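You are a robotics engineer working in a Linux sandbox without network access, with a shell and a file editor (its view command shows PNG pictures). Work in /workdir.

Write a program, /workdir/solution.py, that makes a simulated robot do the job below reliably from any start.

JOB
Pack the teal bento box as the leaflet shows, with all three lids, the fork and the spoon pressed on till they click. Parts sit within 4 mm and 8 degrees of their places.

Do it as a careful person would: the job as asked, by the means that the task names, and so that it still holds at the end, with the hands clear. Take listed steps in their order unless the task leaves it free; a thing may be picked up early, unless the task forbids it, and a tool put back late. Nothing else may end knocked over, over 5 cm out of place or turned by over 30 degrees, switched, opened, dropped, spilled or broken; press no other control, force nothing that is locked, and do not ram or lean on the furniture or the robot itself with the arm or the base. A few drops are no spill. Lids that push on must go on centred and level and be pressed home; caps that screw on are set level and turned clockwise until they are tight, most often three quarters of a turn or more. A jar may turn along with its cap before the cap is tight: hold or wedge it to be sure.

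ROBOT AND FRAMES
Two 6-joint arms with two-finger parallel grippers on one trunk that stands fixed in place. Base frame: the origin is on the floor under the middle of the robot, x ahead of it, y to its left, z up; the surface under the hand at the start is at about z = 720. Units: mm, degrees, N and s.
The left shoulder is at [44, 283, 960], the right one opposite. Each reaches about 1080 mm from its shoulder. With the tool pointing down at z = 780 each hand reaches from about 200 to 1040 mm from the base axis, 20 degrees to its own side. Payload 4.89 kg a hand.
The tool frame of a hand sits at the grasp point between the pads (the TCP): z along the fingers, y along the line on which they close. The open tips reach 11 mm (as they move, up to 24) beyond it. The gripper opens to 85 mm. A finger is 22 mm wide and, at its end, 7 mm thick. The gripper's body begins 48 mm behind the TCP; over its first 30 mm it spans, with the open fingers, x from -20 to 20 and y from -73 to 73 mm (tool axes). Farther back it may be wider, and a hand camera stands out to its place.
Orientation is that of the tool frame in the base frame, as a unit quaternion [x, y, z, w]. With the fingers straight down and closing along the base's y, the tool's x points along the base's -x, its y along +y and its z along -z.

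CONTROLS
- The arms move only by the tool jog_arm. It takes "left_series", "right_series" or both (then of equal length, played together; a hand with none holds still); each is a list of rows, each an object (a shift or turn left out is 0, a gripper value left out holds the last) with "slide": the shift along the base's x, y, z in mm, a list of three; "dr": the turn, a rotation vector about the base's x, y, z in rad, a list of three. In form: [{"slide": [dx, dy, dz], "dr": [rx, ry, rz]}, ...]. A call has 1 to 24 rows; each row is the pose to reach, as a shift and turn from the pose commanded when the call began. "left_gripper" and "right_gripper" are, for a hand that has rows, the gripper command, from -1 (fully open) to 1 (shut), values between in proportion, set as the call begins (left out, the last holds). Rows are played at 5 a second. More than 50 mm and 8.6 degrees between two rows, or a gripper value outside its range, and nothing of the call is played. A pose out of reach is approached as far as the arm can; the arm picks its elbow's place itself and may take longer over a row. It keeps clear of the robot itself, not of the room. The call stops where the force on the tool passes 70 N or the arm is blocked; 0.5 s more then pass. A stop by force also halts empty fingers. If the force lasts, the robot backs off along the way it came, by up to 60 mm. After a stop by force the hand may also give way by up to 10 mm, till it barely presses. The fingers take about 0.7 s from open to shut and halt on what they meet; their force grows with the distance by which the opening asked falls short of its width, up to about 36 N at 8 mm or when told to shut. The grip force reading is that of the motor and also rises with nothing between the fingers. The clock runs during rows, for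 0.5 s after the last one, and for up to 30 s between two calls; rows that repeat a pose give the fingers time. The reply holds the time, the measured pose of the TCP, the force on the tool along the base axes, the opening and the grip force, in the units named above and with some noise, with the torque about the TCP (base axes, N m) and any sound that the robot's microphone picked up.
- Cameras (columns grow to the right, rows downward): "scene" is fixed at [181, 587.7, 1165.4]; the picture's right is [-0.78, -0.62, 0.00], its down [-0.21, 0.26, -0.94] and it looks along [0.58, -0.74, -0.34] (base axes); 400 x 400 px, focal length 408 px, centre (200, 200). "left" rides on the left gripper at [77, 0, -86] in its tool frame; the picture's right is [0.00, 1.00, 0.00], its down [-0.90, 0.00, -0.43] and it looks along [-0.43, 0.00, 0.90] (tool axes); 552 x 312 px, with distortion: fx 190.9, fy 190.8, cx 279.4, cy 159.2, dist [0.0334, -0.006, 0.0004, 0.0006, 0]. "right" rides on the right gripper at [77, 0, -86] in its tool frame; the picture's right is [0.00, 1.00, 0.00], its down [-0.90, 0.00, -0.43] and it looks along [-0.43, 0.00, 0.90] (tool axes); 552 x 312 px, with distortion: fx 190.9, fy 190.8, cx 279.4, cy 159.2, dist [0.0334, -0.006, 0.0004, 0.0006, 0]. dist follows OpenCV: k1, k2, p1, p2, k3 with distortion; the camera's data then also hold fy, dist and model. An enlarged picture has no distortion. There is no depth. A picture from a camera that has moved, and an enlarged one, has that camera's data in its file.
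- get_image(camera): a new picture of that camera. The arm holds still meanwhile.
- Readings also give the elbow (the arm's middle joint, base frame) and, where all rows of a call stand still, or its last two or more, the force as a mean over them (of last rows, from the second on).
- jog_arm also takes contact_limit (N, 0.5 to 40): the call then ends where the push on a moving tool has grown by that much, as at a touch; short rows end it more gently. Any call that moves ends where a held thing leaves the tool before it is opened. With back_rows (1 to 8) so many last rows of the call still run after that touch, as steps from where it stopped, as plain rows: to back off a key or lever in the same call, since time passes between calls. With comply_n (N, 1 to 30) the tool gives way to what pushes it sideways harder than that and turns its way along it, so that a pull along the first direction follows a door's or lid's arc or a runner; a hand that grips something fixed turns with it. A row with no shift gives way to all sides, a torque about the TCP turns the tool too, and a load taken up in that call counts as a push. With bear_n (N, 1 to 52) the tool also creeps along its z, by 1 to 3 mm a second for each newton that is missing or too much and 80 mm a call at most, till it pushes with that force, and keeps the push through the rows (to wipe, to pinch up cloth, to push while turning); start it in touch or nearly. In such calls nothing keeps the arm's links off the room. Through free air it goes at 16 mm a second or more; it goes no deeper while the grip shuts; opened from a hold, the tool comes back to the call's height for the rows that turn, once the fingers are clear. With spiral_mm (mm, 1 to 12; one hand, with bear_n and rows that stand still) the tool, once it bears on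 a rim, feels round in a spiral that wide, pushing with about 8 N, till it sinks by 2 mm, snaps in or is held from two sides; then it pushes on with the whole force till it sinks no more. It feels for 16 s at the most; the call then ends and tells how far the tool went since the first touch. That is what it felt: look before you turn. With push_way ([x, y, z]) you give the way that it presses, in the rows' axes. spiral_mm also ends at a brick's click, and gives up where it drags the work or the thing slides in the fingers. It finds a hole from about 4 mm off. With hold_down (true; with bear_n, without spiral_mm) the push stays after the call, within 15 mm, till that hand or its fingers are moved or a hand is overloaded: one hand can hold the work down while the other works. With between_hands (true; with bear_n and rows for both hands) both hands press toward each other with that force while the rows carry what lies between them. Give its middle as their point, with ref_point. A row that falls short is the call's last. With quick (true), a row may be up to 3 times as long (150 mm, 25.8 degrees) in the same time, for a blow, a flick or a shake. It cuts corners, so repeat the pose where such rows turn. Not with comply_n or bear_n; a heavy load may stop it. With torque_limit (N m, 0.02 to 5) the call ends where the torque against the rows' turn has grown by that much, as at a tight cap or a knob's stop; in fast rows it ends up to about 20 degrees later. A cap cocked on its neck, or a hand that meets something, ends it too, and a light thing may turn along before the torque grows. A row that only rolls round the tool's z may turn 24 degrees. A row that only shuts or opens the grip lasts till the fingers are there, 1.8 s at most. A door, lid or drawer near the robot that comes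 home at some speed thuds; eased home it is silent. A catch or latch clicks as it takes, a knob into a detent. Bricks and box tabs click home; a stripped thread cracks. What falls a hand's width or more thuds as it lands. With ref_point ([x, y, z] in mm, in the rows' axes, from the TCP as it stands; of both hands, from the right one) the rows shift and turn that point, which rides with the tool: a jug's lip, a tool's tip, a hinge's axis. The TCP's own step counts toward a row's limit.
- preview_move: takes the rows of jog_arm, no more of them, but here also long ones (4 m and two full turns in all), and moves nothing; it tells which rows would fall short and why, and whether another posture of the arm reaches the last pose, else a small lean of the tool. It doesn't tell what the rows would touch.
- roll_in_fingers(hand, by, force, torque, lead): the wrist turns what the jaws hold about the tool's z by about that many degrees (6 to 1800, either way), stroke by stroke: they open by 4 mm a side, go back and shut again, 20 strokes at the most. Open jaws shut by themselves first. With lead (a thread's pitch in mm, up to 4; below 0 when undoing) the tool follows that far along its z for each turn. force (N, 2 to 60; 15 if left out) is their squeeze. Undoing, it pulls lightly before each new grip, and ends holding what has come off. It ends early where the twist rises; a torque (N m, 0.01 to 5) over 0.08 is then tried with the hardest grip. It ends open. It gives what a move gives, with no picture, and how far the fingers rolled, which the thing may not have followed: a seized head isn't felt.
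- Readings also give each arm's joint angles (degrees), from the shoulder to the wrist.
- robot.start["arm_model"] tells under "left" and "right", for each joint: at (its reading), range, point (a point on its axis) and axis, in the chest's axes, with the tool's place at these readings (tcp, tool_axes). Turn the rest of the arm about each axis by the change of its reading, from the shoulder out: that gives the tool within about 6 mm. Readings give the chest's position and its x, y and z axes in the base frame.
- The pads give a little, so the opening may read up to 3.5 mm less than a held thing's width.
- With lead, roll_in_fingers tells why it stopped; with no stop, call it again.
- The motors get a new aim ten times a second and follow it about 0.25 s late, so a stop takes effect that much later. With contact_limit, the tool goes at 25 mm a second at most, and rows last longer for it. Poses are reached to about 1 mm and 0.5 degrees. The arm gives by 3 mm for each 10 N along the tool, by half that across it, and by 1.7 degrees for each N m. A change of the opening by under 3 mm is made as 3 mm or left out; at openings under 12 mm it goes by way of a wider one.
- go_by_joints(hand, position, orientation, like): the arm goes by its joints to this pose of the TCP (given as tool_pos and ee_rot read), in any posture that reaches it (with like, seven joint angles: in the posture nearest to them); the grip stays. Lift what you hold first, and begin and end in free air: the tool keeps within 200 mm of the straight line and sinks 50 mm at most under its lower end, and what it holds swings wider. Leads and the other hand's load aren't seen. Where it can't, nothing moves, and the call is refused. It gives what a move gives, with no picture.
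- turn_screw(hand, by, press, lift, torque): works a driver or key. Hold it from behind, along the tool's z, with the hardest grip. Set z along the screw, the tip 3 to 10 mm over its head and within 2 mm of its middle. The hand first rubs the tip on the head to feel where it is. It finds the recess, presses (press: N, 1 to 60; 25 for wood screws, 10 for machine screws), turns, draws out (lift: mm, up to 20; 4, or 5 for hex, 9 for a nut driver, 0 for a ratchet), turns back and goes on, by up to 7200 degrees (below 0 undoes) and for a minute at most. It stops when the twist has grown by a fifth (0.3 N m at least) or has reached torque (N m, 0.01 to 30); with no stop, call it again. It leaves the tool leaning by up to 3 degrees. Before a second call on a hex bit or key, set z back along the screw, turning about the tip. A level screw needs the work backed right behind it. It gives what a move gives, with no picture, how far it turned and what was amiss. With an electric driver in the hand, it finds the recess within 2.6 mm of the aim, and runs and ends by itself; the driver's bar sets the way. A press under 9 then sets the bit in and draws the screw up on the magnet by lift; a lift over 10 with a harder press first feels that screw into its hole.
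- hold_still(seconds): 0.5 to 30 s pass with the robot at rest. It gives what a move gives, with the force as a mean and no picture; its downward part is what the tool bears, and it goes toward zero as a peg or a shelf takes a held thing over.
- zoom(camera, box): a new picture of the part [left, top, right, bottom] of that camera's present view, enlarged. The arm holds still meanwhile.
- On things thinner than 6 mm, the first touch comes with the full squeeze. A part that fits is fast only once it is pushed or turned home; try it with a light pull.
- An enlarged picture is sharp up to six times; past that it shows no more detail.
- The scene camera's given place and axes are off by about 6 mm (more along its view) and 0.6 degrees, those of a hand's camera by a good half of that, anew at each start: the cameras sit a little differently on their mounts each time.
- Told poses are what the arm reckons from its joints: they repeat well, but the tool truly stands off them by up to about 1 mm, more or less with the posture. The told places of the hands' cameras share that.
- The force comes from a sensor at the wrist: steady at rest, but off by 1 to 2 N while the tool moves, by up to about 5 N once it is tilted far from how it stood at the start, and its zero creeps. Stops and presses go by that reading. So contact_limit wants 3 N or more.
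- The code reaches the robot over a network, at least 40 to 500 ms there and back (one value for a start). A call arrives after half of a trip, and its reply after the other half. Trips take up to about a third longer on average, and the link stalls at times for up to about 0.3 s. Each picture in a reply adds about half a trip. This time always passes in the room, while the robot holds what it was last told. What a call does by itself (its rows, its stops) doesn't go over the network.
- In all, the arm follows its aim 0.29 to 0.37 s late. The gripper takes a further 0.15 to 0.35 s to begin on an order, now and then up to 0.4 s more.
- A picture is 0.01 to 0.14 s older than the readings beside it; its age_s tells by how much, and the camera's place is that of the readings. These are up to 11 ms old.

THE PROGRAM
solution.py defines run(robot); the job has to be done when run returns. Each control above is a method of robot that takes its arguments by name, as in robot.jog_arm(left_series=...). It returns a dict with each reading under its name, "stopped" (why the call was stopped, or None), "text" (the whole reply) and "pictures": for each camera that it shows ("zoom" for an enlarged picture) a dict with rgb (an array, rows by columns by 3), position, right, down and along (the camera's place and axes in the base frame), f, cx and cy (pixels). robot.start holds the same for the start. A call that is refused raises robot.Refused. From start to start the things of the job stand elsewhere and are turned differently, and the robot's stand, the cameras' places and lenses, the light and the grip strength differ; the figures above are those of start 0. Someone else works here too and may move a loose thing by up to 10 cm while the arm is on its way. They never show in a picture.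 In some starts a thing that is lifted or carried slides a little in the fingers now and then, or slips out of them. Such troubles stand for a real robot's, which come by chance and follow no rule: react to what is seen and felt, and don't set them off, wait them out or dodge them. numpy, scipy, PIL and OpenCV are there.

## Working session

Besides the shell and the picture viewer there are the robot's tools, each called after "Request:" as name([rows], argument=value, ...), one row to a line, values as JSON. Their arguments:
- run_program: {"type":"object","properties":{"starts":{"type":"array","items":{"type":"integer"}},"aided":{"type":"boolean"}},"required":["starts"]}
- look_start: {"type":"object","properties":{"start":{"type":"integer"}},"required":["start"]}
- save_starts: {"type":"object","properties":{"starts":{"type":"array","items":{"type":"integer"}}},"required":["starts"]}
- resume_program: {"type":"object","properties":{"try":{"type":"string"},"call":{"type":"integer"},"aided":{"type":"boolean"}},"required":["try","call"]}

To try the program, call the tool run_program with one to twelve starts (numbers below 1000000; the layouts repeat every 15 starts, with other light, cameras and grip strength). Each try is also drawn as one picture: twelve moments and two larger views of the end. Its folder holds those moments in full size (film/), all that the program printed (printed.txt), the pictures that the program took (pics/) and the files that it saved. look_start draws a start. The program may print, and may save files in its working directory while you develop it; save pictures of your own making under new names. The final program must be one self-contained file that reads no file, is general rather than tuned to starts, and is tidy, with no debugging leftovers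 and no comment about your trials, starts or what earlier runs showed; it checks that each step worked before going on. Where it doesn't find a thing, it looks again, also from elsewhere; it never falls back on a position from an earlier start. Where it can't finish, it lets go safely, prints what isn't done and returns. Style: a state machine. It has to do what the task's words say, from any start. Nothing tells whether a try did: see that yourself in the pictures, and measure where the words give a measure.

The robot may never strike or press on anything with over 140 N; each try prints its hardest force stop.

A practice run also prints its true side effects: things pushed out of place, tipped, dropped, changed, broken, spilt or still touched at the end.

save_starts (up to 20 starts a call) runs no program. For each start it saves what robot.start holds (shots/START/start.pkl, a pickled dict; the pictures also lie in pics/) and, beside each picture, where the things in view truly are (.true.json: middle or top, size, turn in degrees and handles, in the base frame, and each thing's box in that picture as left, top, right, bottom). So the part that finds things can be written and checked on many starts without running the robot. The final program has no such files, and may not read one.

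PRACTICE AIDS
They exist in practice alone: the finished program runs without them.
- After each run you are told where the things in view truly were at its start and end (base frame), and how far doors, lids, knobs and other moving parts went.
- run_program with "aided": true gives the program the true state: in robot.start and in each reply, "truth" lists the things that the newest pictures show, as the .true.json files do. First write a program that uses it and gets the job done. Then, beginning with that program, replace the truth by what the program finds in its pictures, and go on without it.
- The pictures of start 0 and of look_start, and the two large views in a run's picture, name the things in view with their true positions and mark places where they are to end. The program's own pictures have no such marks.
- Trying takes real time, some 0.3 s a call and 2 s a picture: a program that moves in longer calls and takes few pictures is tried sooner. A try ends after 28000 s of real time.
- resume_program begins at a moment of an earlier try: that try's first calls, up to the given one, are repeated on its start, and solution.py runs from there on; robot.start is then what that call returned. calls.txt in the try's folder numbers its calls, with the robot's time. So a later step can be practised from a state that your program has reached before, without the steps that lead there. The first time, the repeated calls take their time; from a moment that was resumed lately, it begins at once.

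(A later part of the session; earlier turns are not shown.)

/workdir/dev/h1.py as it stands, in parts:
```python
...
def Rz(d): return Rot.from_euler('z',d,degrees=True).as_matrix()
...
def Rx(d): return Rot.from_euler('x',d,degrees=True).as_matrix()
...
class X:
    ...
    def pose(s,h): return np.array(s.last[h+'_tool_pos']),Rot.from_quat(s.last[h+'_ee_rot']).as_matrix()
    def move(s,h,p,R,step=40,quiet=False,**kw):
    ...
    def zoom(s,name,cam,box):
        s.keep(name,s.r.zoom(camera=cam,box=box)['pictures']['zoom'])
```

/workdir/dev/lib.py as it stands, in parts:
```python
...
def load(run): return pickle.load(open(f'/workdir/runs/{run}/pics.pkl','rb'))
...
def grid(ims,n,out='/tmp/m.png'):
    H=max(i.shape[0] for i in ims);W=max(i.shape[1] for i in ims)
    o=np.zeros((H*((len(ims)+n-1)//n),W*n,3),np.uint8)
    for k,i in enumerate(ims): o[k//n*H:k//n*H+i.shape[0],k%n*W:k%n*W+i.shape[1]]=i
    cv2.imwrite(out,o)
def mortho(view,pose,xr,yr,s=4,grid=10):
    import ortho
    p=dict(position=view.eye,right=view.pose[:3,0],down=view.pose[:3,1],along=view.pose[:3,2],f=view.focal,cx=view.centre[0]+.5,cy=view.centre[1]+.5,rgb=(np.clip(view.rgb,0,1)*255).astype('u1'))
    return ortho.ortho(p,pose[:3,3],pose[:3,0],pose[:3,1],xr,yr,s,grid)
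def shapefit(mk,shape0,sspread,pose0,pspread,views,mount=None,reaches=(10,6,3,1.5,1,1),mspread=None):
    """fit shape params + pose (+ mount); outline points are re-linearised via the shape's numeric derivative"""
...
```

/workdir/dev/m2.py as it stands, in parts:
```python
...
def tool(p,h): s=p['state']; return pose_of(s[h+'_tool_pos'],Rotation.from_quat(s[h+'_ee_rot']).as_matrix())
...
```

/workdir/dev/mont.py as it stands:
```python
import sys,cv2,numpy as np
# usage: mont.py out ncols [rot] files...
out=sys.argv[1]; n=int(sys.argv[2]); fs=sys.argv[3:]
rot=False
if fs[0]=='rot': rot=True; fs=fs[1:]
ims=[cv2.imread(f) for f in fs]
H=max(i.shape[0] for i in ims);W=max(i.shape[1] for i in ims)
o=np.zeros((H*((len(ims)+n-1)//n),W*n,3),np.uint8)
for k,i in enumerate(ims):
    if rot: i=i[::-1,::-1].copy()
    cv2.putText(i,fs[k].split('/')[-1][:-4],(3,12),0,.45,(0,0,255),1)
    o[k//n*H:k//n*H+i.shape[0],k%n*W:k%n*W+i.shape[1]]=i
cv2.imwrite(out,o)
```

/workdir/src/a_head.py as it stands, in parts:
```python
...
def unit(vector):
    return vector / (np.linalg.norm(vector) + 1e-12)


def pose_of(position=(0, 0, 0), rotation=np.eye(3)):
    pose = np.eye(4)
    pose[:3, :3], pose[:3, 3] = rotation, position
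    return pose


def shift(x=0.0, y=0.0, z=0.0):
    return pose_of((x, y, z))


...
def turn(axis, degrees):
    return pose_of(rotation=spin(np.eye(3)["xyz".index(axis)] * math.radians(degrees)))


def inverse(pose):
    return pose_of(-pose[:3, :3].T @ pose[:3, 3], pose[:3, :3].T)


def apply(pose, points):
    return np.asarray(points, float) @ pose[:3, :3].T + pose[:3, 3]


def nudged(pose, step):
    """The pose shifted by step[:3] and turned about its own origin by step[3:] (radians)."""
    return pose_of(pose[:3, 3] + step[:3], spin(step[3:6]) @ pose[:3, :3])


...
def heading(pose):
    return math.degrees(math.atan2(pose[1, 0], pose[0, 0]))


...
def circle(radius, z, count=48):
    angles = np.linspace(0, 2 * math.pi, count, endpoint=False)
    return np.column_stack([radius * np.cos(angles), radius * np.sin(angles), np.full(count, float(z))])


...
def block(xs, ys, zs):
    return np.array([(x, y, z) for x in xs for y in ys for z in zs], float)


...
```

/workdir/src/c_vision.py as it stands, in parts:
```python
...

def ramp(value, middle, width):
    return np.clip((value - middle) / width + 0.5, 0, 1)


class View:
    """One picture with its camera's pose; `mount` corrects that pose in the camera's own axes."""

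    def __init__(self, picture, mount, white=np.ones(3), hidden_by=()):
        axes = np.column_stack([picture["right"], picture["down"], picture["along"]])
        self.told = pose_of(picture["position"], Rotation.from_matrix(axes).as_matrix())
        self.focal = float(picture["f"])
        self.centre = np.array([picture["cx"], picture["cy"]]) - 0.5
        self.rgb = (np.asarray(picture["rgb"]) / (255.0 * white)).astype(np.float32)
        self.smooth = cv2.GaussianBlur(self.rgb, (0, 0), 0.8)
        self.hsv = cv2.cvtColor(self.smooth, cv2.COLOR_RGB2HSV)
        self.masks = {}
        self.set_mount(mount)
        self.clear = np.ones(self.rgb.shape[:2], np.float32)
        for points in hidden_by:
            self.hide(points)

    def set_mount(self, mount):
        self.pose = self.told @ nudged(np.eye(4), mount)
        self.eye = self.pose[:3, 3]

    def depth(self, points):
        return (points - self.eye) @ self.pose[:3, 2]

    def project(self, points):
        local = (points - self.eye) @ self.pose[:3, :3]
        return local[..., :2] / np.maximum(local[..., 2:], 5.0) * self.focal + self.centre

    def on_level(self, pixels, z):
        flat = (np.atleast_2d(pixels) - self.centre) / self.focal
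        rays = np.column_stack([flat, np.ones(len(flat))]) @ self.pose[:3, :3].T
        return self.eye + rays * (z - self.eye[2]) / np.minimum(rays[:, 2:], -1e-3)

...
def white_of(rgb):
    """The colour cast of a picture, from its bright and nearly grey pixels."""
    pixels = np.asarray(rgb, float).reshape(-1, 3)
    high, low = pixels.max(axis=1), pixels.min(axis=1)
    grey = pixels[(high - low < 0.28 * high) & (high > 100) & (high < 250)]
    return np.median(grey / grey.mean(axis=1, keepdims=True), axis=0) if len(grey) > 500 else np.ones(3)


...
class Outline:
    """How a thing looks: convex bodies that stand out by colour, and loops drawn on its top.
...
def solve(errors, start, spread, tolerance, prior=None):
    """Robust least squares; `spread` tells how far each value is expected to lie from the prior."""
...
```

View /tmp/m.png

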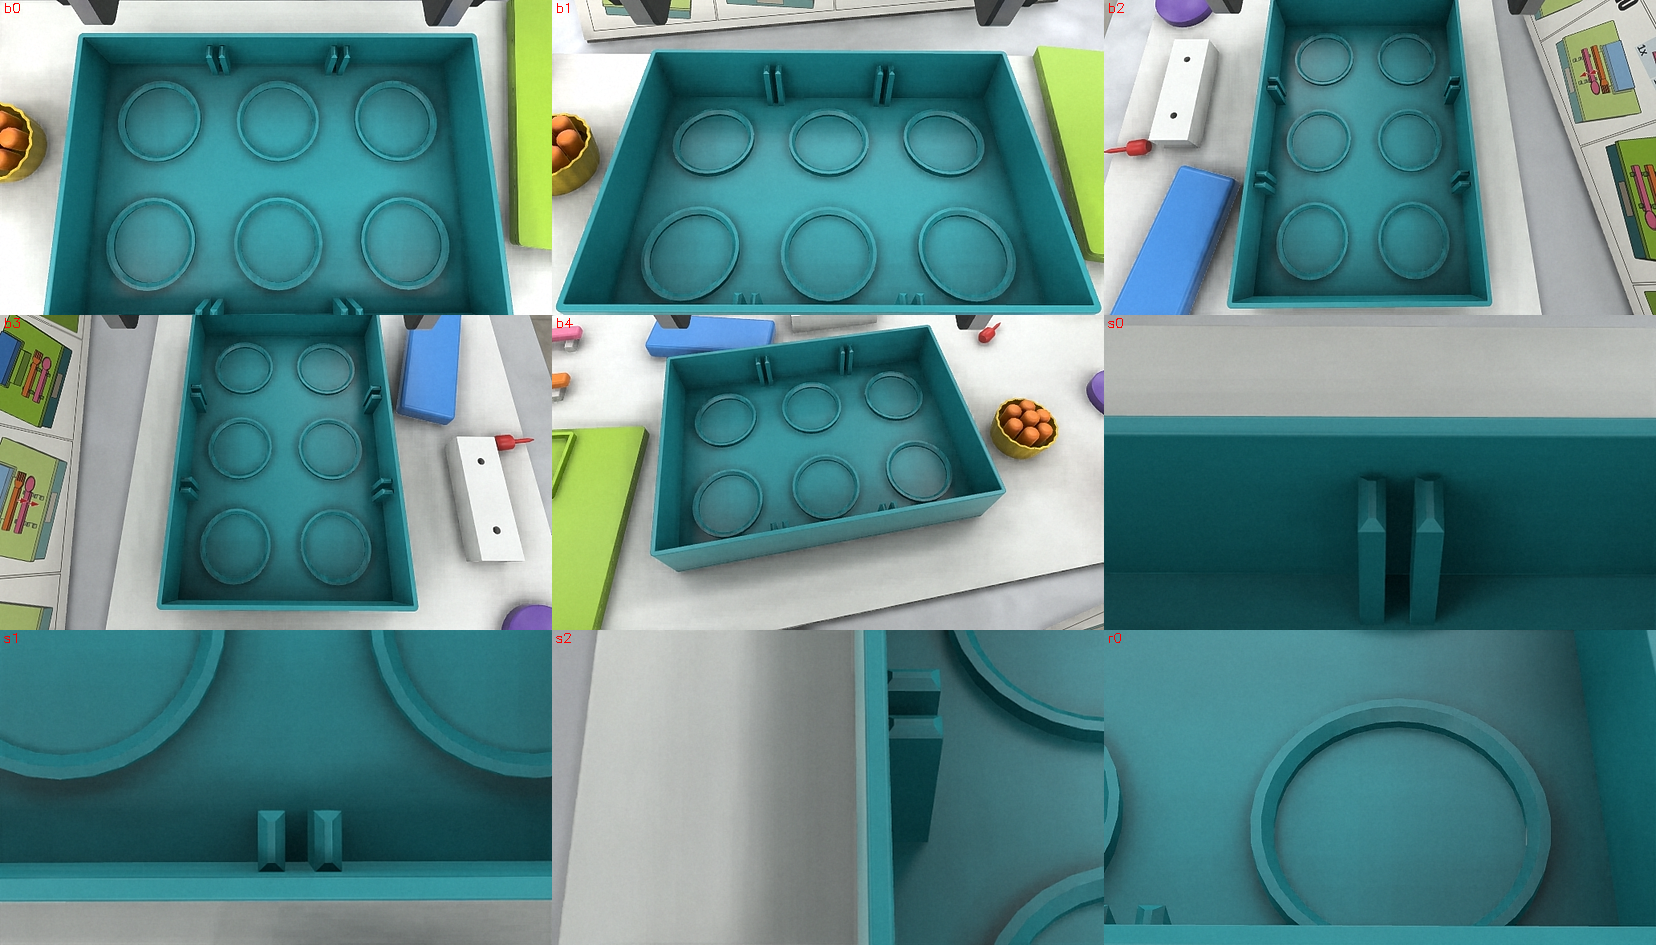

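```bash
cd /workdir && python - <<'E'
import re
s=open('src/c_vision.py').read()
old=s[s.index('class View:'):s.index('    def depth(self')]
new='''class View:
    """One picture of a hand's camera, taken with the tool at `position`.

    `mount` corrects the camera: a shift and a turn in its own axes, and its focal length.
    """

    def __init__(self, picture, position, mount, white=np.ones(3)):
        axes = np.column_stack([picture["right"], picture["down"], picture["along"]])
        self.tool = pose_of(position, Rotation.from_matrix(axes).as_matrix() @ CAMERA[:3, :3].T)
        self.told_focal = float(picture["f"])
        self.centre = np.array([picture["cx"], picture["cy"]]) - 0.5
        self.rgb = (np.asarray(picture["rgb"]) / (255.0 * white)).astype(np.float32)
        self.smooth = cv2.GaussianBlur(self.rgb, (0, 0), 0.8)
        self.hsv = cv2.cvtColor(self.smooth, cv2.COLOR_RGB2HSV)
        self.masks = {}
        self.clear = np.ones(self.rgb.shape[:2], np.float32)
        self.set_mount(mount)

    def set_mount(self, mount):
        self.pose = self.tool @ CAMERA @ nudged(np.eye(4), mount)
        self.eye = self.pose[:3, 3]
        self.focal = self.told_focal * (1 + mount[6])

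'''
s=s.replace(old,new)
s=s.replace('def ramp(value','CAMERA = shift(77, 0, -86) @ turn("z", 90) @ turn("x", -25.5)\n\n\ndef ramp(value')
open('src/c_vision.py','w').write(s)
E
cat >> dev/lib.py <<'E'
M0=np.r_[-1.05,-0.05,-4.3,np.radians([.125,-.37,-.18]),0.0005]
def mkview(p,h='right',m=M0,white=np.ones(3)):
    v=View(p,p['state'][h+'_tool_pos'],m,white); v.w=p['state'][h+'_grip_width']; return v
def tri(vs,px):
    A=np.zeros((3,3));b=np.zeros(3);L=[]
    for v,u in zip(vs,px):
        d=unit(v.pose[:3,:3]@np.r_[(np.array(u)-v.centre)/v.focal,1]); Q=np.eye(3)-np.outer(d,d); A+=Q;b+=Q@v.eye;L.append((Q,v.eye))
    x=np.linalg.solve(A,b); return x,[round(float(np.linalg.norm(Q@(x-e))),2) for Q,e in L]
E
cat > dev/g1.py <<'E'
import sys; sys.path.insert(0,'/workdir/dev')
from lib import *
P=load('008_start0'); W=white_of(P['b4']['rgb'])
V={k:mkview(p,white=W) for k,p in P.items() if k not in('hf','hg','hs')}
print(Rotation.from_matrix(CAMERA[:3,:3]).as_euler('xyz',True), V['b0'].tool[:3,:3], Rotation.from_quat(P['b0']['state']['right_ee_rot']).as_matrix())
vs=[V[k] for k in 'b0 b1 b2 b3 b4'.split()]
mk=lambda a,b,h: Outline(('teal',),[block((-a,a),(-b,b),(0,h))])
po,sh,_,r=shapefit(mk,[80,115,48],[3,3,3],shift(797,-180,729),[10,10,.01,1e-5,1e-5,.02],vs)
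print(po[:3,3],heading(po),sh,r)
B=po
def mk2(sx,sy,r,z):
    return Outline(('teal',),[],[circle(r,z)+(i*sx,j*sy,0) for i in(-1,1) for j in(-1,0,1)],shade=1)
for r0,z0 in((27,6),(23,6),(23,3)):
    po,sh,_,r=shapefit(mk2,[35,72,r0,z0],[3,3,3,3],B,[1,1,.01,1e-5,1e-5,.002],vs+[V['r0'],V['s1']],reaches=(2,2,1.5,1,1,.7,.7))
    print(po[:3,3],heading(po),sh,r)
pickle.dump(B,open('/tmp/B0.pkl','wb'))
grid([mortho(V['b0'],B@shift(z=6),(-90,90),(-125,125),3),mortho(V['b2'],B@shift(z=6),(-90,90),(-125,125),3),mortho(V['b3'],B@shift(z=48),(-90,90),(-125,125),3)],3)
E
python dev/g1.py
```

```text
[-25.5   0.   90. ] [[-0.99  0.   -0.17]
 [ 0.    1.   -0.  ]
 [ 0.17 -0.   -0.99]] [[-0.98  0.   -0.17]
 [ 0.    1.   -0.  ]
 [ 0.17 -0.   -0.98]]
[ 797.05 -179.25  729.  ] 0.0384775136062038 [ 78.75 113.79  47.95] (np.float64(0.11471031484412478), 1156, 1165)
[ 796.95 -179.23  729.  ] 0.049227383039617455 [37.   74.87 25.93  8.14] (np.float64(0.14879238292223745), 2020, 2030)
[ 797.07 -179.25  729.  ] 0.01513470833364281 [35.56 73.59 23.89  6.28] (np.float64(0.48833822601107124), 1848, 1877)
[ 797.63 -179.09  729.  ] 0.0028420239462588585 [36.16 73.89 23.77  4.16] (np.float64(0.5730580306980906), 1820, 1843)
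```

View /tmp/m.png

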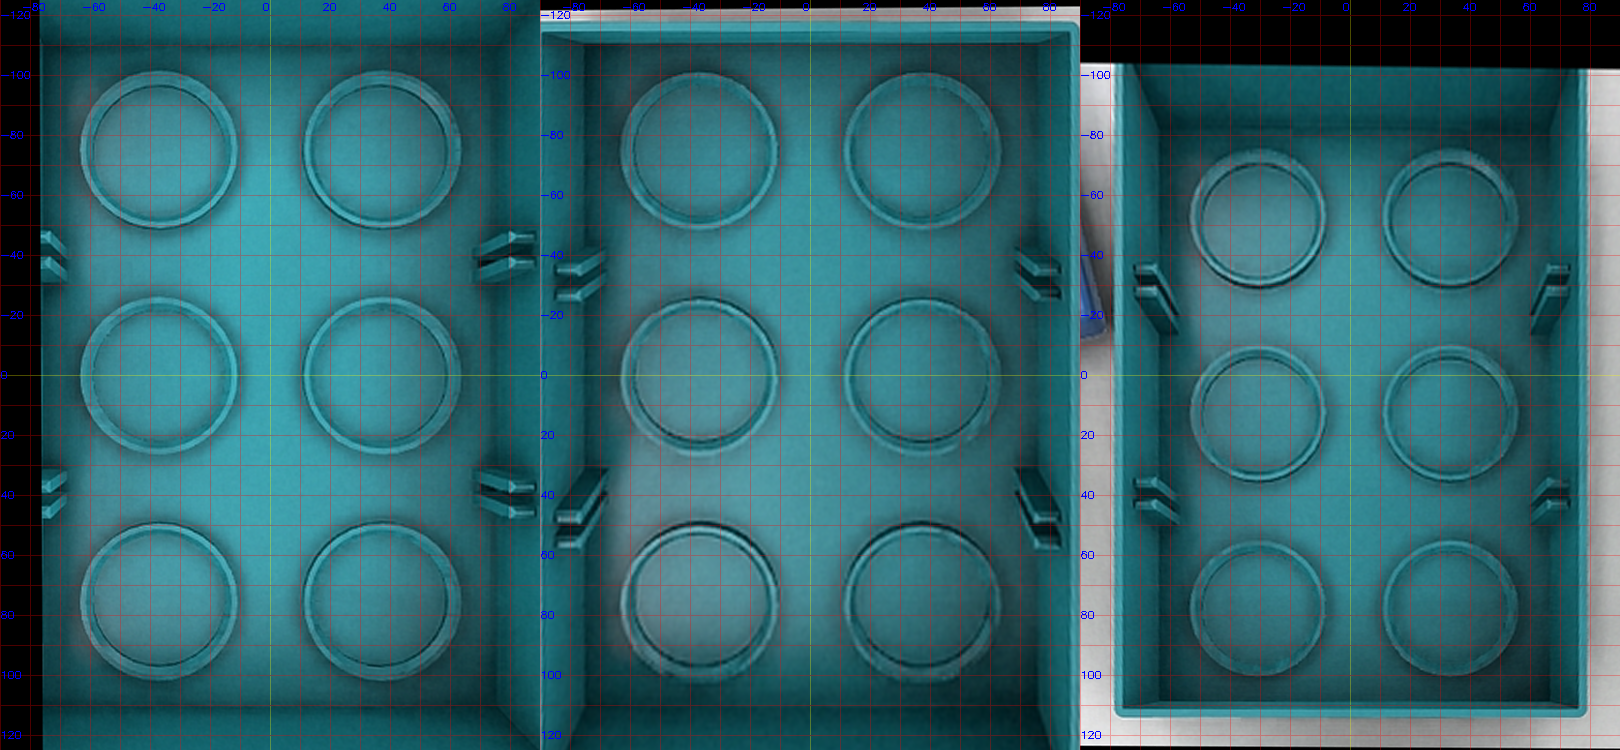

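```bash
cd /workdir && cat > dev/g2.py <<'E'
import sys; sys.path.insert(0,'/workdir/dev')
from lib import *
P=load('008_start0'); W=white_of(P['b4']['rgb'])
V={k:mkview(p,white=W) for k,p in P.items() if k not in('hf','hg','hs')}
B=pickle.load(open('/tmp/B0.pkl','rb'))
for k in('s0','s1','s2'): print(k,V[k].on_level([276,157],760)-B[:3,3],V[k].eye-B[:3,3])
# vertical plane through rib fronts
def vert(x): return B@pose_of([x,0,0],np.array([[0,0,-1],[1,0,0],[0,-1,0.]]))
grid([mortho(V['s0'],vert(68),(-60,-15),(-50,0),10,5),mortho(V['s0'],B@shift(z=33),(55,90),(-60,-15),10,5),mortho(V['s1'],B@shift(z=33),(-90,-55),(-60,-15),10,5),mortho(V['s2'],B@shift(z=33),(-90,-55),(-60,-15),10,5),mortho(V['r0'],B@shift(z=8),(-70,0),(-110,-40),7,5),mortho(V['r0'],B@shift(z=3),(-70,0),(-110,-40),7,5)],3)
E
python dev/g2.py; python dev/mont.py /tmp/m2.png 3 rot runs/008_start0/{l0,l1,l2,l3,c0,c1,f0,f1,p0,p1}.png runs/006_start0/{div,div2}.png
```

```text
s0 [[ 79.47 -34.16  31.  ]] [ -5.25 -33.42 194.15]
s1 [[-64.61 -33.91  31.  ]] [-67.28 -33.29 215.  ]
s2 [[ 83.64 -27.    31.  ]] [ 83.5   57.3  193.08]
```

View /tmp/m.png

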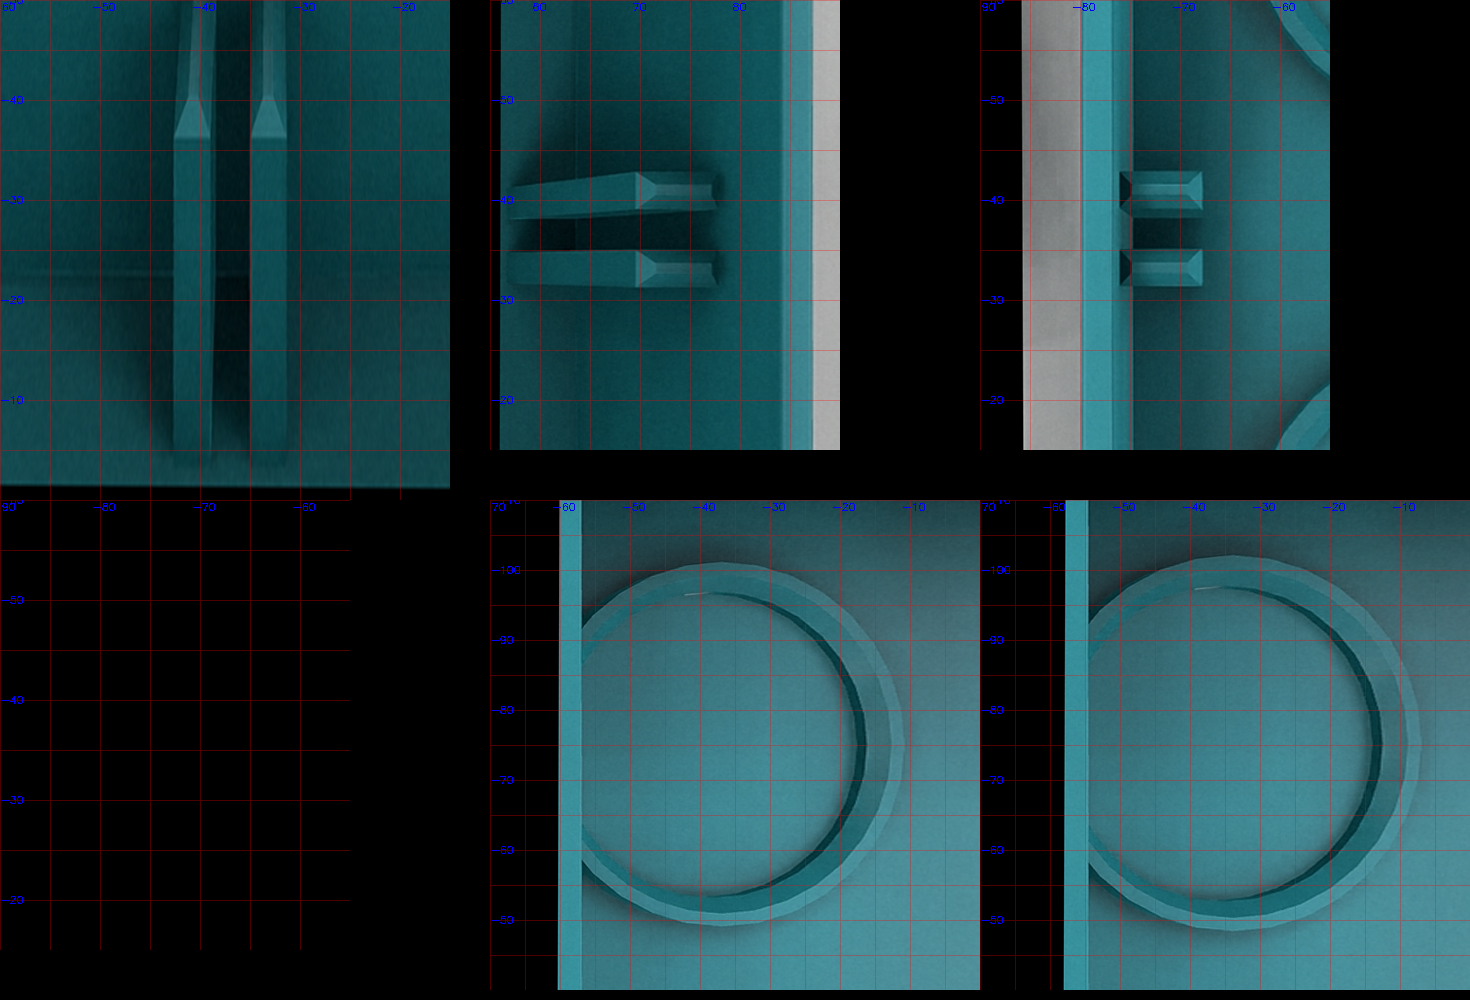

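View /tmp/m2.png

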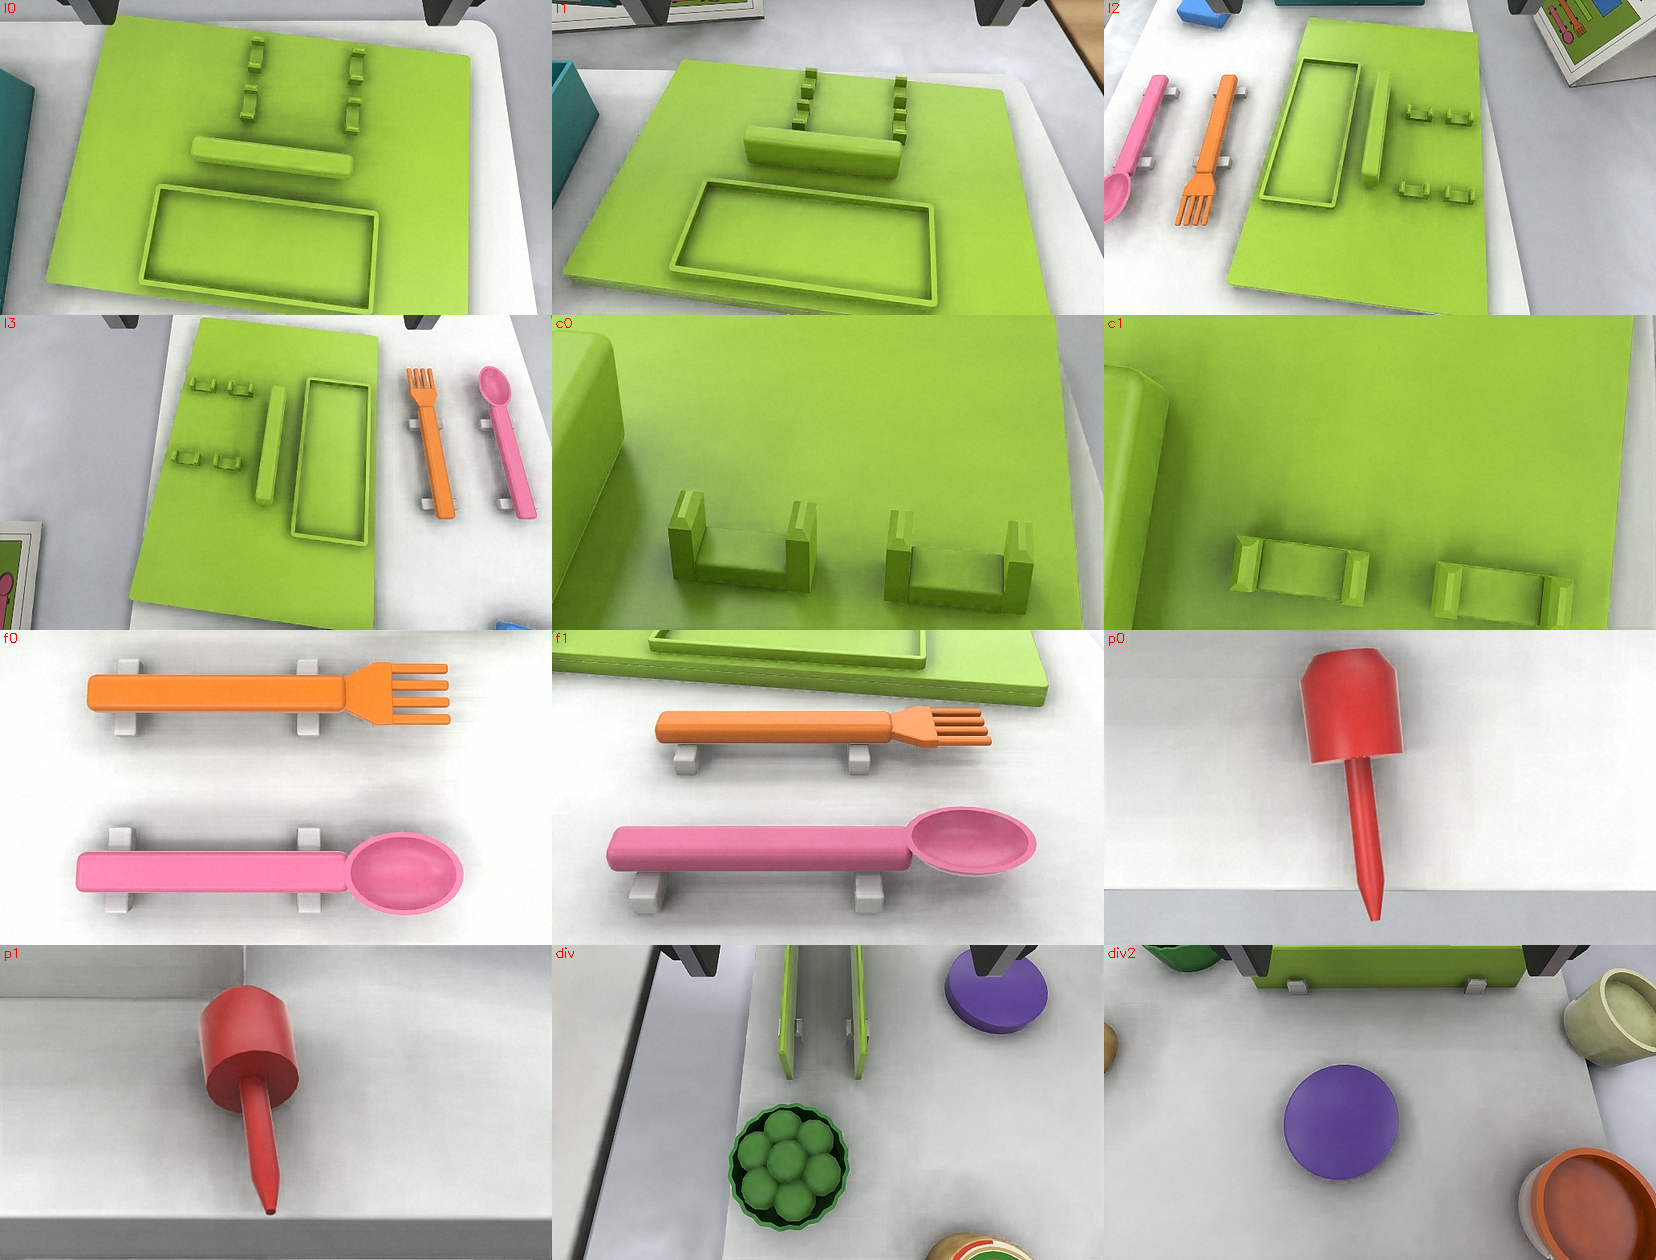

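```bash
cd /workdir && cat > dev/g3.py <<'E'
import sys; sys.path.insert(0,'/workdir/dev')
from lib import *
P=load('008_start0'); W=white_of(P['b4']['rgb'])
V={k:mkview(p,white=W) for k,p in P.items() if k not in('hf','hg','hs')}
vs=[V[k] for k in 'l0 l1 l2 l3'.split()]
# lid frame: as on the box: x to the tray
mk=lambda a,b,h,z0: Outline(('lime',),[block((-a,a),(-b,b),(z0,h))])
po,sh,_,r=shapefit(mk,[83,118,13,0],[3,3,5,.01],shift(825,-448,729)@turn('z',83+90),[10,10,.01,1e-5,1e-5,.05],vs)
print(po[:3,3],heading(po),sh,r)
L=po
pickle.dump(L,open('/tmp/L0.pkl','wb'))
def rect(x0,x1,y0,y1,z): return np.array([(x0,y0,z),(x1,y0,z),(x1,y1,z),(x0,y1,z)],float)
H=sh[2]
grid([mortho(V[k],L@shift(z=z),(-90,90),(-80,80),3.2) for k,z in(('l0',H),('l2',H),('l3',H),('l0',35),('l2',35),('l3',H+7))],3)
for k in('c0','c1'): print(k,apply(inverse(L),V[k].on_level([276,157],745)),apply(inverse(L),V[k].eye))
def vert(y): return L@pose_of([0,y,0],np.array([[1,0,0],[0,0,1],[0,-1,0.]]))
E
python dev/g3.py
```

```text
[ 825.27 -447.27  729.  ] 172.65348490696044 [ 82.74 117.74  10.73   0.  ] (np.float64(0.0836318247593751), 1020, 1031)
c0 [[-42.47 -35.42  16.  ]] [-58.14  92.82 133.37]
c1 [[-42.2  -35.04  16.  ]] [-42.1  -26.63 190.43]
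```

View /tmp/m.png

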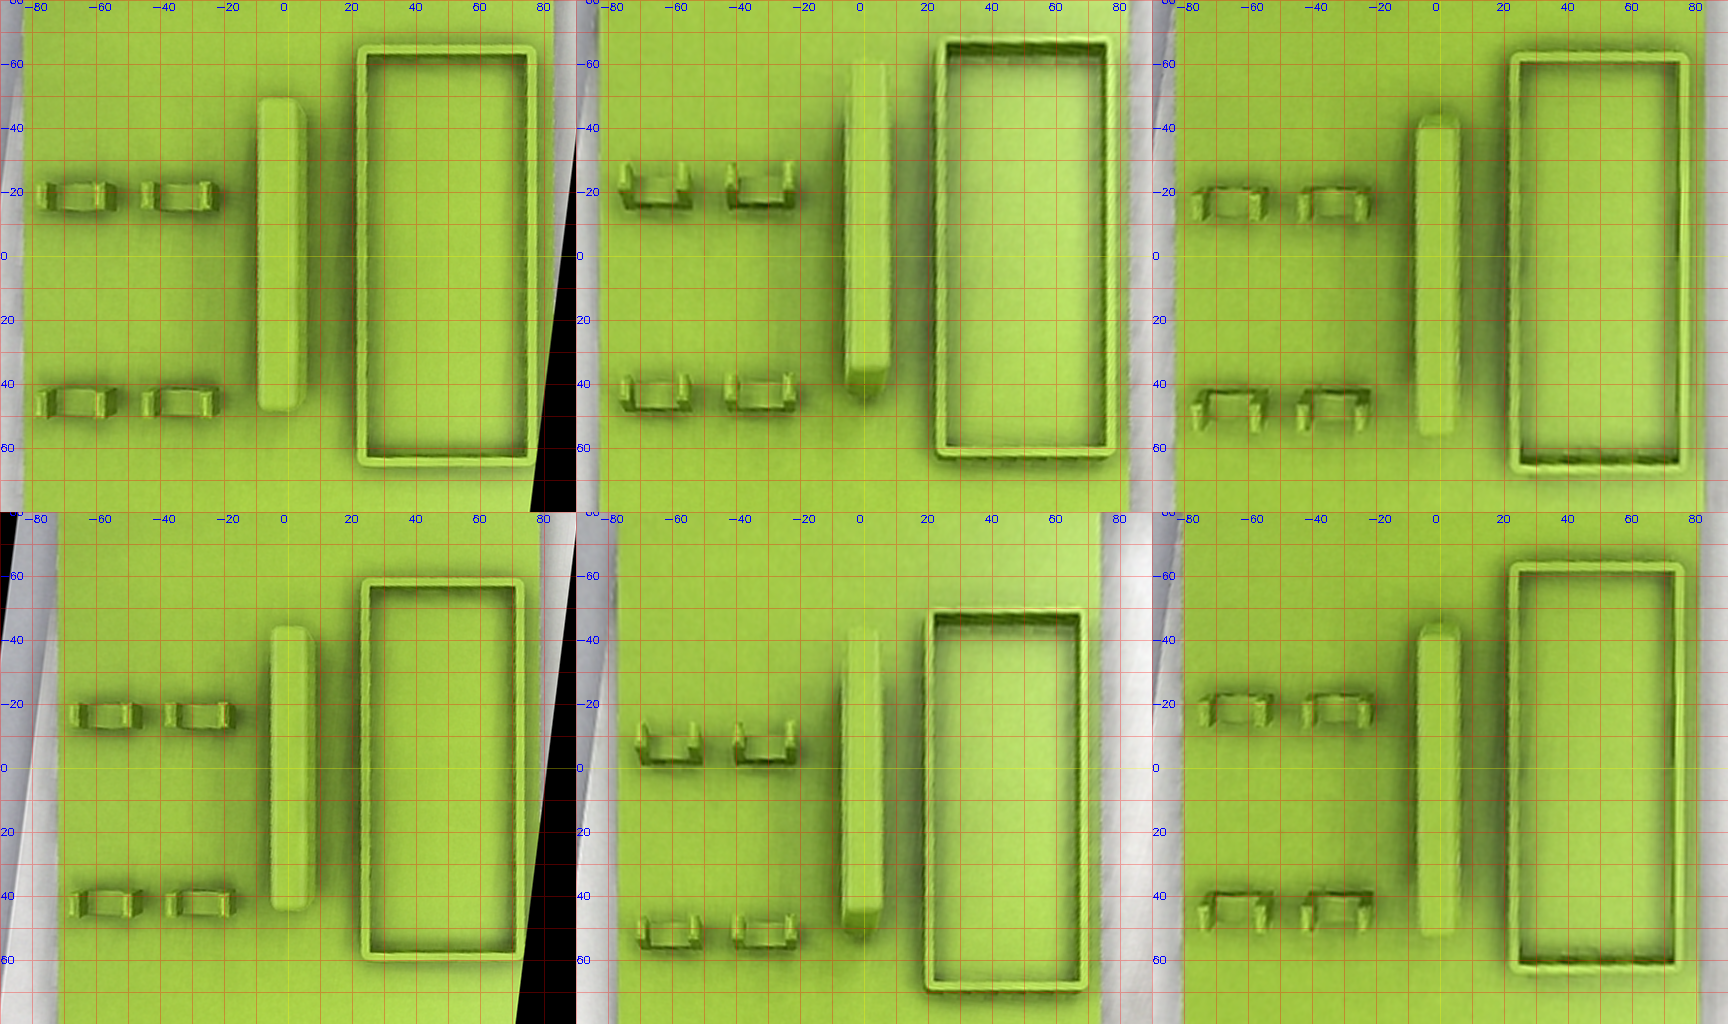

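```bash
cd /workdir && cat > dev/g4.py <<'E'
import sys; sys.path.insert(0,'/workdir/dev')
from lib import *
P=load('008_start0'); W=white_of(P['b4']['rgb'])
V={k:mkview(p,white=W) for k,p in P.items() if k not in('hf','hg','hs')}
L=pickle.load(open('/tmp/L0.pkl','rb'))
def vert(y): return L@pose_of([0,y,0],np.array([[1,0,0],[0,0,1],[0,-1,0.]]))
F=shift(667,-456,0)@turn('z',90)
grid([mortho(V['c0'],vert(-14),(-82,0),(-40,0),9,5),mortho(V['c1'],L@shift(z=22),(-82,0),(-35,-5),9,5),
 mortho(V['f0'],F@shift(z=745),(-70,70),(-50,50),5.5,5),mortho(V['f0'],F@shift(z=737),(-70,70),(-50,50),5.5,5)],2)
E
python dev/g4.py; ls pics; python - <<'E'
import cv2
im=cv2.imread('/workdir/runs/005_start0/film.png'); print(im.shape)
E
cat dev/leaf.py; ls runs/004_start0 runs/005_start0 runs/003_start1
```

```text
(1000, 1280, 3)
import pickle,cv2,numpy as np,sys
P=pickle.load(open(sys.argv[1]+'/pics.pkl','rb'))
f=950;W,H=1500,1120
out=np.zeros((H,W,3),np.uint8)
for k,p in P.items():
    if k[0]!='z':continue
    s=f/p['f']
    cx=(279.4-140)*f/190.9; cy=(159.2-20)*f/190.9
    M=np.array([[s,0,cx-s*p['cx']],[0,s,cy-s*p['cy']]])
    im=cv2.warpAffine(p['rgb'],M,(W,H)); m=cv2.warpAffine(np.ones(p['rgb'].shape[:2],np.uint8)*255,M,(W,H))==255
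    out[m]=im[m]
cv2.imwrite('/tmp/leaf.png',out[::-1,::-1,::-1])
runs/003_start1:
calls.txt
film
film.png
pics
printed.txt
solution.py

runs/004_start0:
a.png
b.png
bz.png
calls.txt
film
film.png
pics
pics.pkl
printed.txt
solution.py
z00.png
z01.png
z10.png
z11.png

runs/005_start0:
a.png
calls.txt
film
film.png
pics
pics.pkl
printed.txt
solution.py
z00.png
z01.png
z02.png
z10.png
z11.png
z12.png
z20.png
z21.png
z22.png
z30.png
z31.png
z32.png
```

View /tmp/m.png

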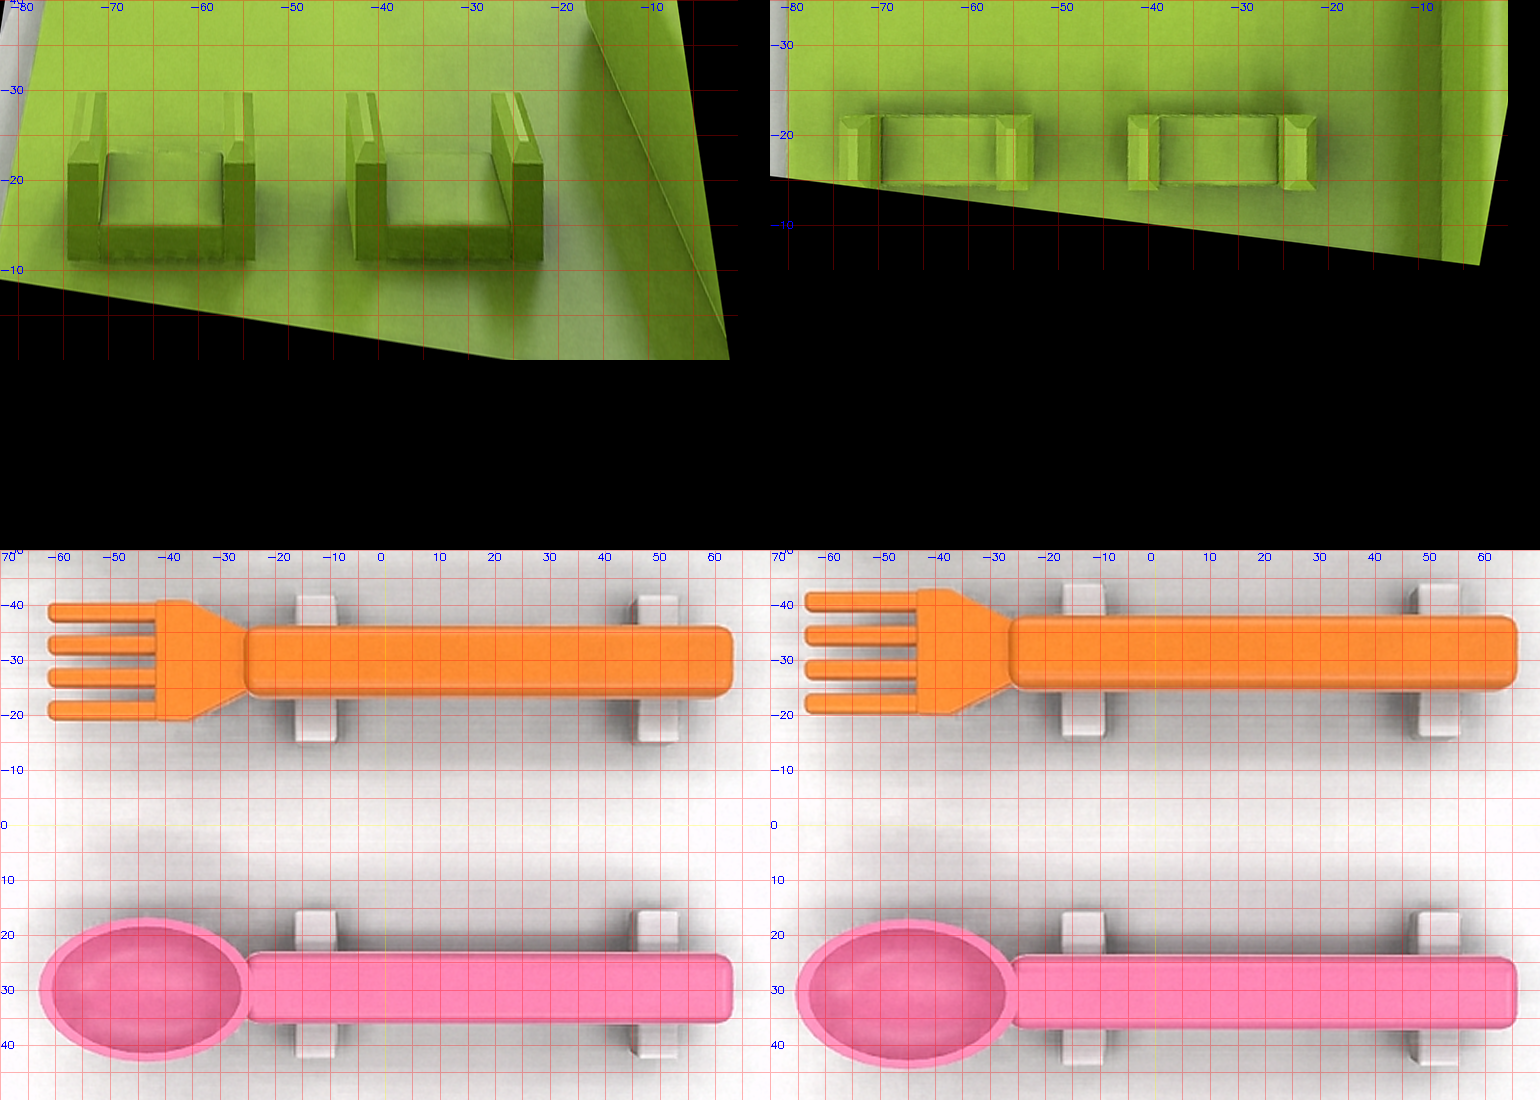

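```bash
cd /workdir && python dev/leaf.py runs/005_start0 && python -c "
import cv2
im=cv2.imread('/tmp/leaf.png');print(im.shape)"
```

```text
(1120, 1500, 3)
```

View /tmp/leaf.png

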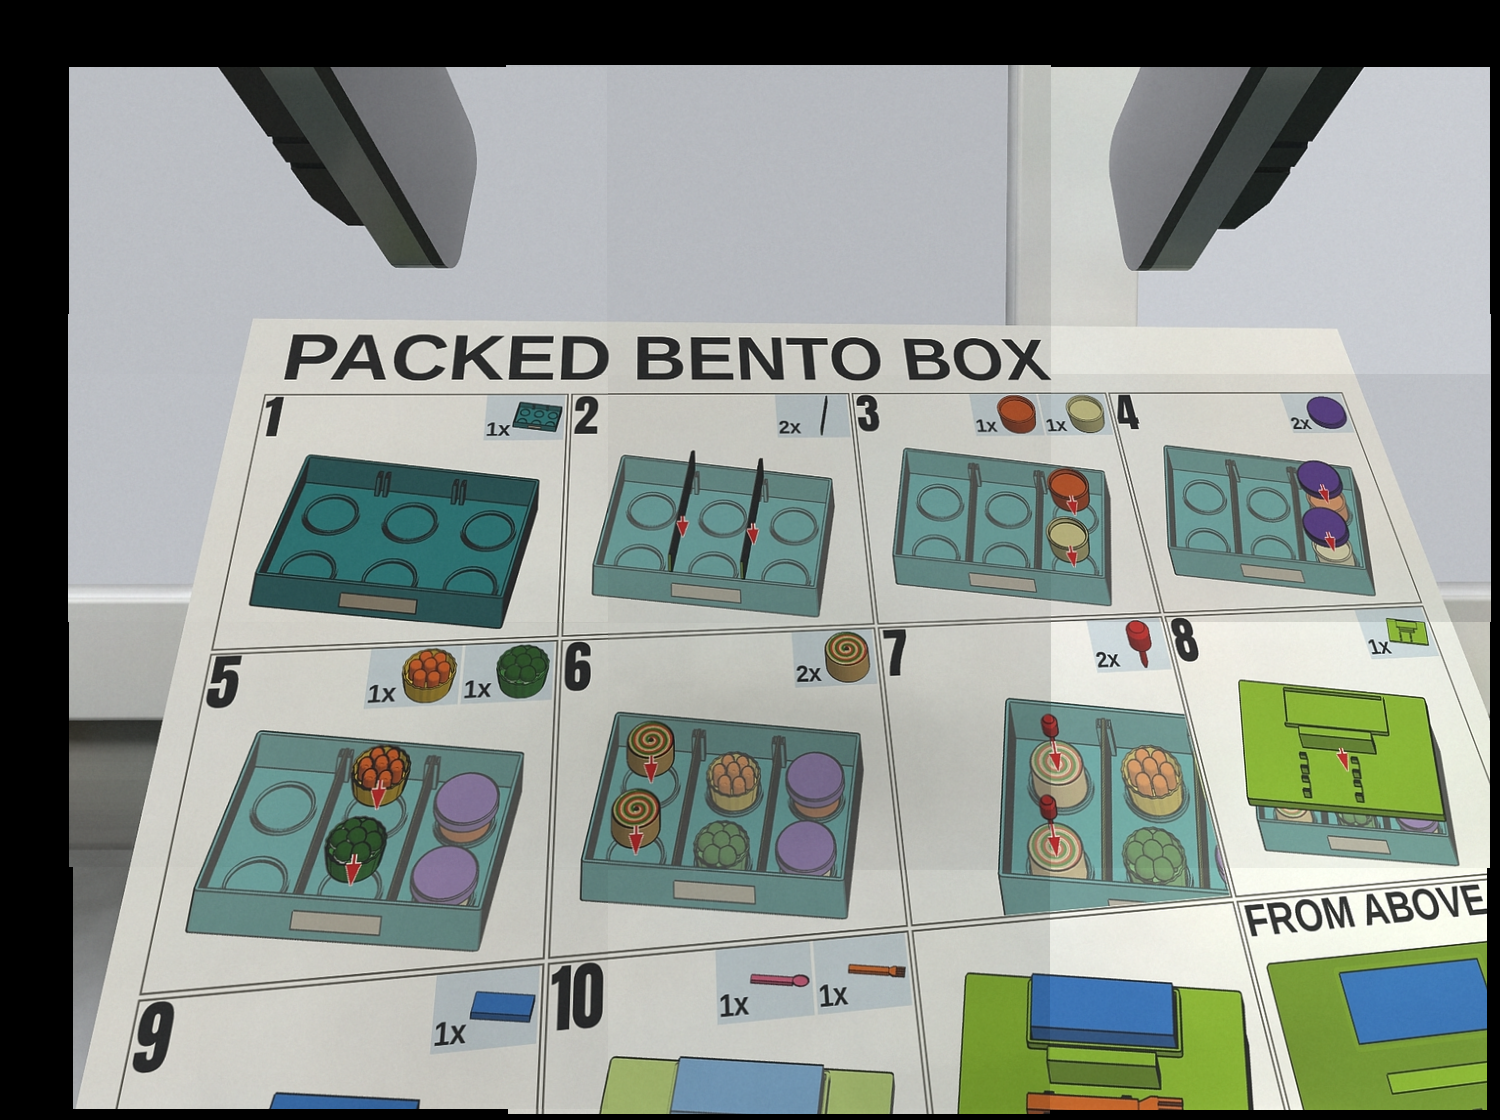

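```bash
cd /workdir
cp dev/h1.py solution.py && cat >> solution.py <<'E'
def look(x,h,name,target,eye,half,up=(0,0,1.)):
    target=np.array(target,float); eye=np.array(eye,float)
    al=unit(target-eye); up=np.array(up,float)
    dn=unit(up-al*(up@al))   # picture upside down
    C=np.stack([np.cross(dn,al),dn,al],1)
    R=C@(Rz(90)@Rx(-25.5)).T
    x.move(h,eye-R@np.array([77,0,-86.]),R,quiet=True); x.last=x.r.jog_arm(**{h+'_series':[{}]*2})
    w=half/np.linalg.norm(target-eye)*190.9
    x.zoom(name,h,[int(279-w),int(159-w*.57),int(279+w),int(159+w*.57)])
def run(robot):
    x=X(robot)
    B=np.array([797,-180,729.])
    look(x,'right','a0',B+(160,-150,50),B+(20,-150,250),90)
    look(x,'right','a1',B+(160,-50,50),B+(20,-100,250),150)
    look(x,'right','a2',B+(170,0,130),B+(-100,0,330),330)
    look(x,'right','h0',B+(-140,0,10),B+(-140,0,230),100,(-1,0,0))
    look(x,'right','h1',B+(-140,0,10),B+(-280,0,200),100,(-1,0,0))
    look(x,'right','h2',B+(-140,0,10),B+(-140,-130,200),100,(-1,0,0))
    look(x,'right','o0',B+(-40,-250,0),B+(-60,-250,420),380,(-1,0,0))
    look(x,'right','o1',B+(-40,250,0),B+(-100,230,420),380,(-1,0,0))
    look(x,'right','w0',(631,55,750),(631,55,930),50,(-1,0,0))
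    look(x,'right','w1',(631,55,742),(500,55,900),50,(-1,0,0))
    look(x,'right','u0',(699,211,750),(680,170,950),55,(-1,0,0))
    look(x,'right','u1',(699,211,745),(560,170,900),55,(-1,0,0))
    look(x,'right','v0',(622,-41,734),(622,-41,930),55,(-1,0,0))
    look(x,'right','v1',(622,-41,734),(480,-41,900),55,(-1,0,0))
    look(x,'right','t0',(895,61,743),(800,30,950),55,(-1,0,0))
    look(x,'right','t1',(895,61,743),(730,30,900),55,(-1,0,0))
    look(x,'right','y0',(817,-12,747),(790,-12,950),55,(-1,0,0))
    look(x,'right','y1',(817,-12,747),(670,-12,900),55,(-1,0,0))
    look(x,'right','i0',(664,-265,738),(664,-265,950),90,(-1,0,0))
    look(x,'right','i1',(664,-265,738),(520,-265,900),90,(-1,0,0))
    look(x,'right','d0',(817,200,747),(750,100,950),110,(-1,0,0))
    look(x,'right','d1',(817,200,747),(660,150,920),80,(-1,0,0))
E
```

```text
(no output)
```

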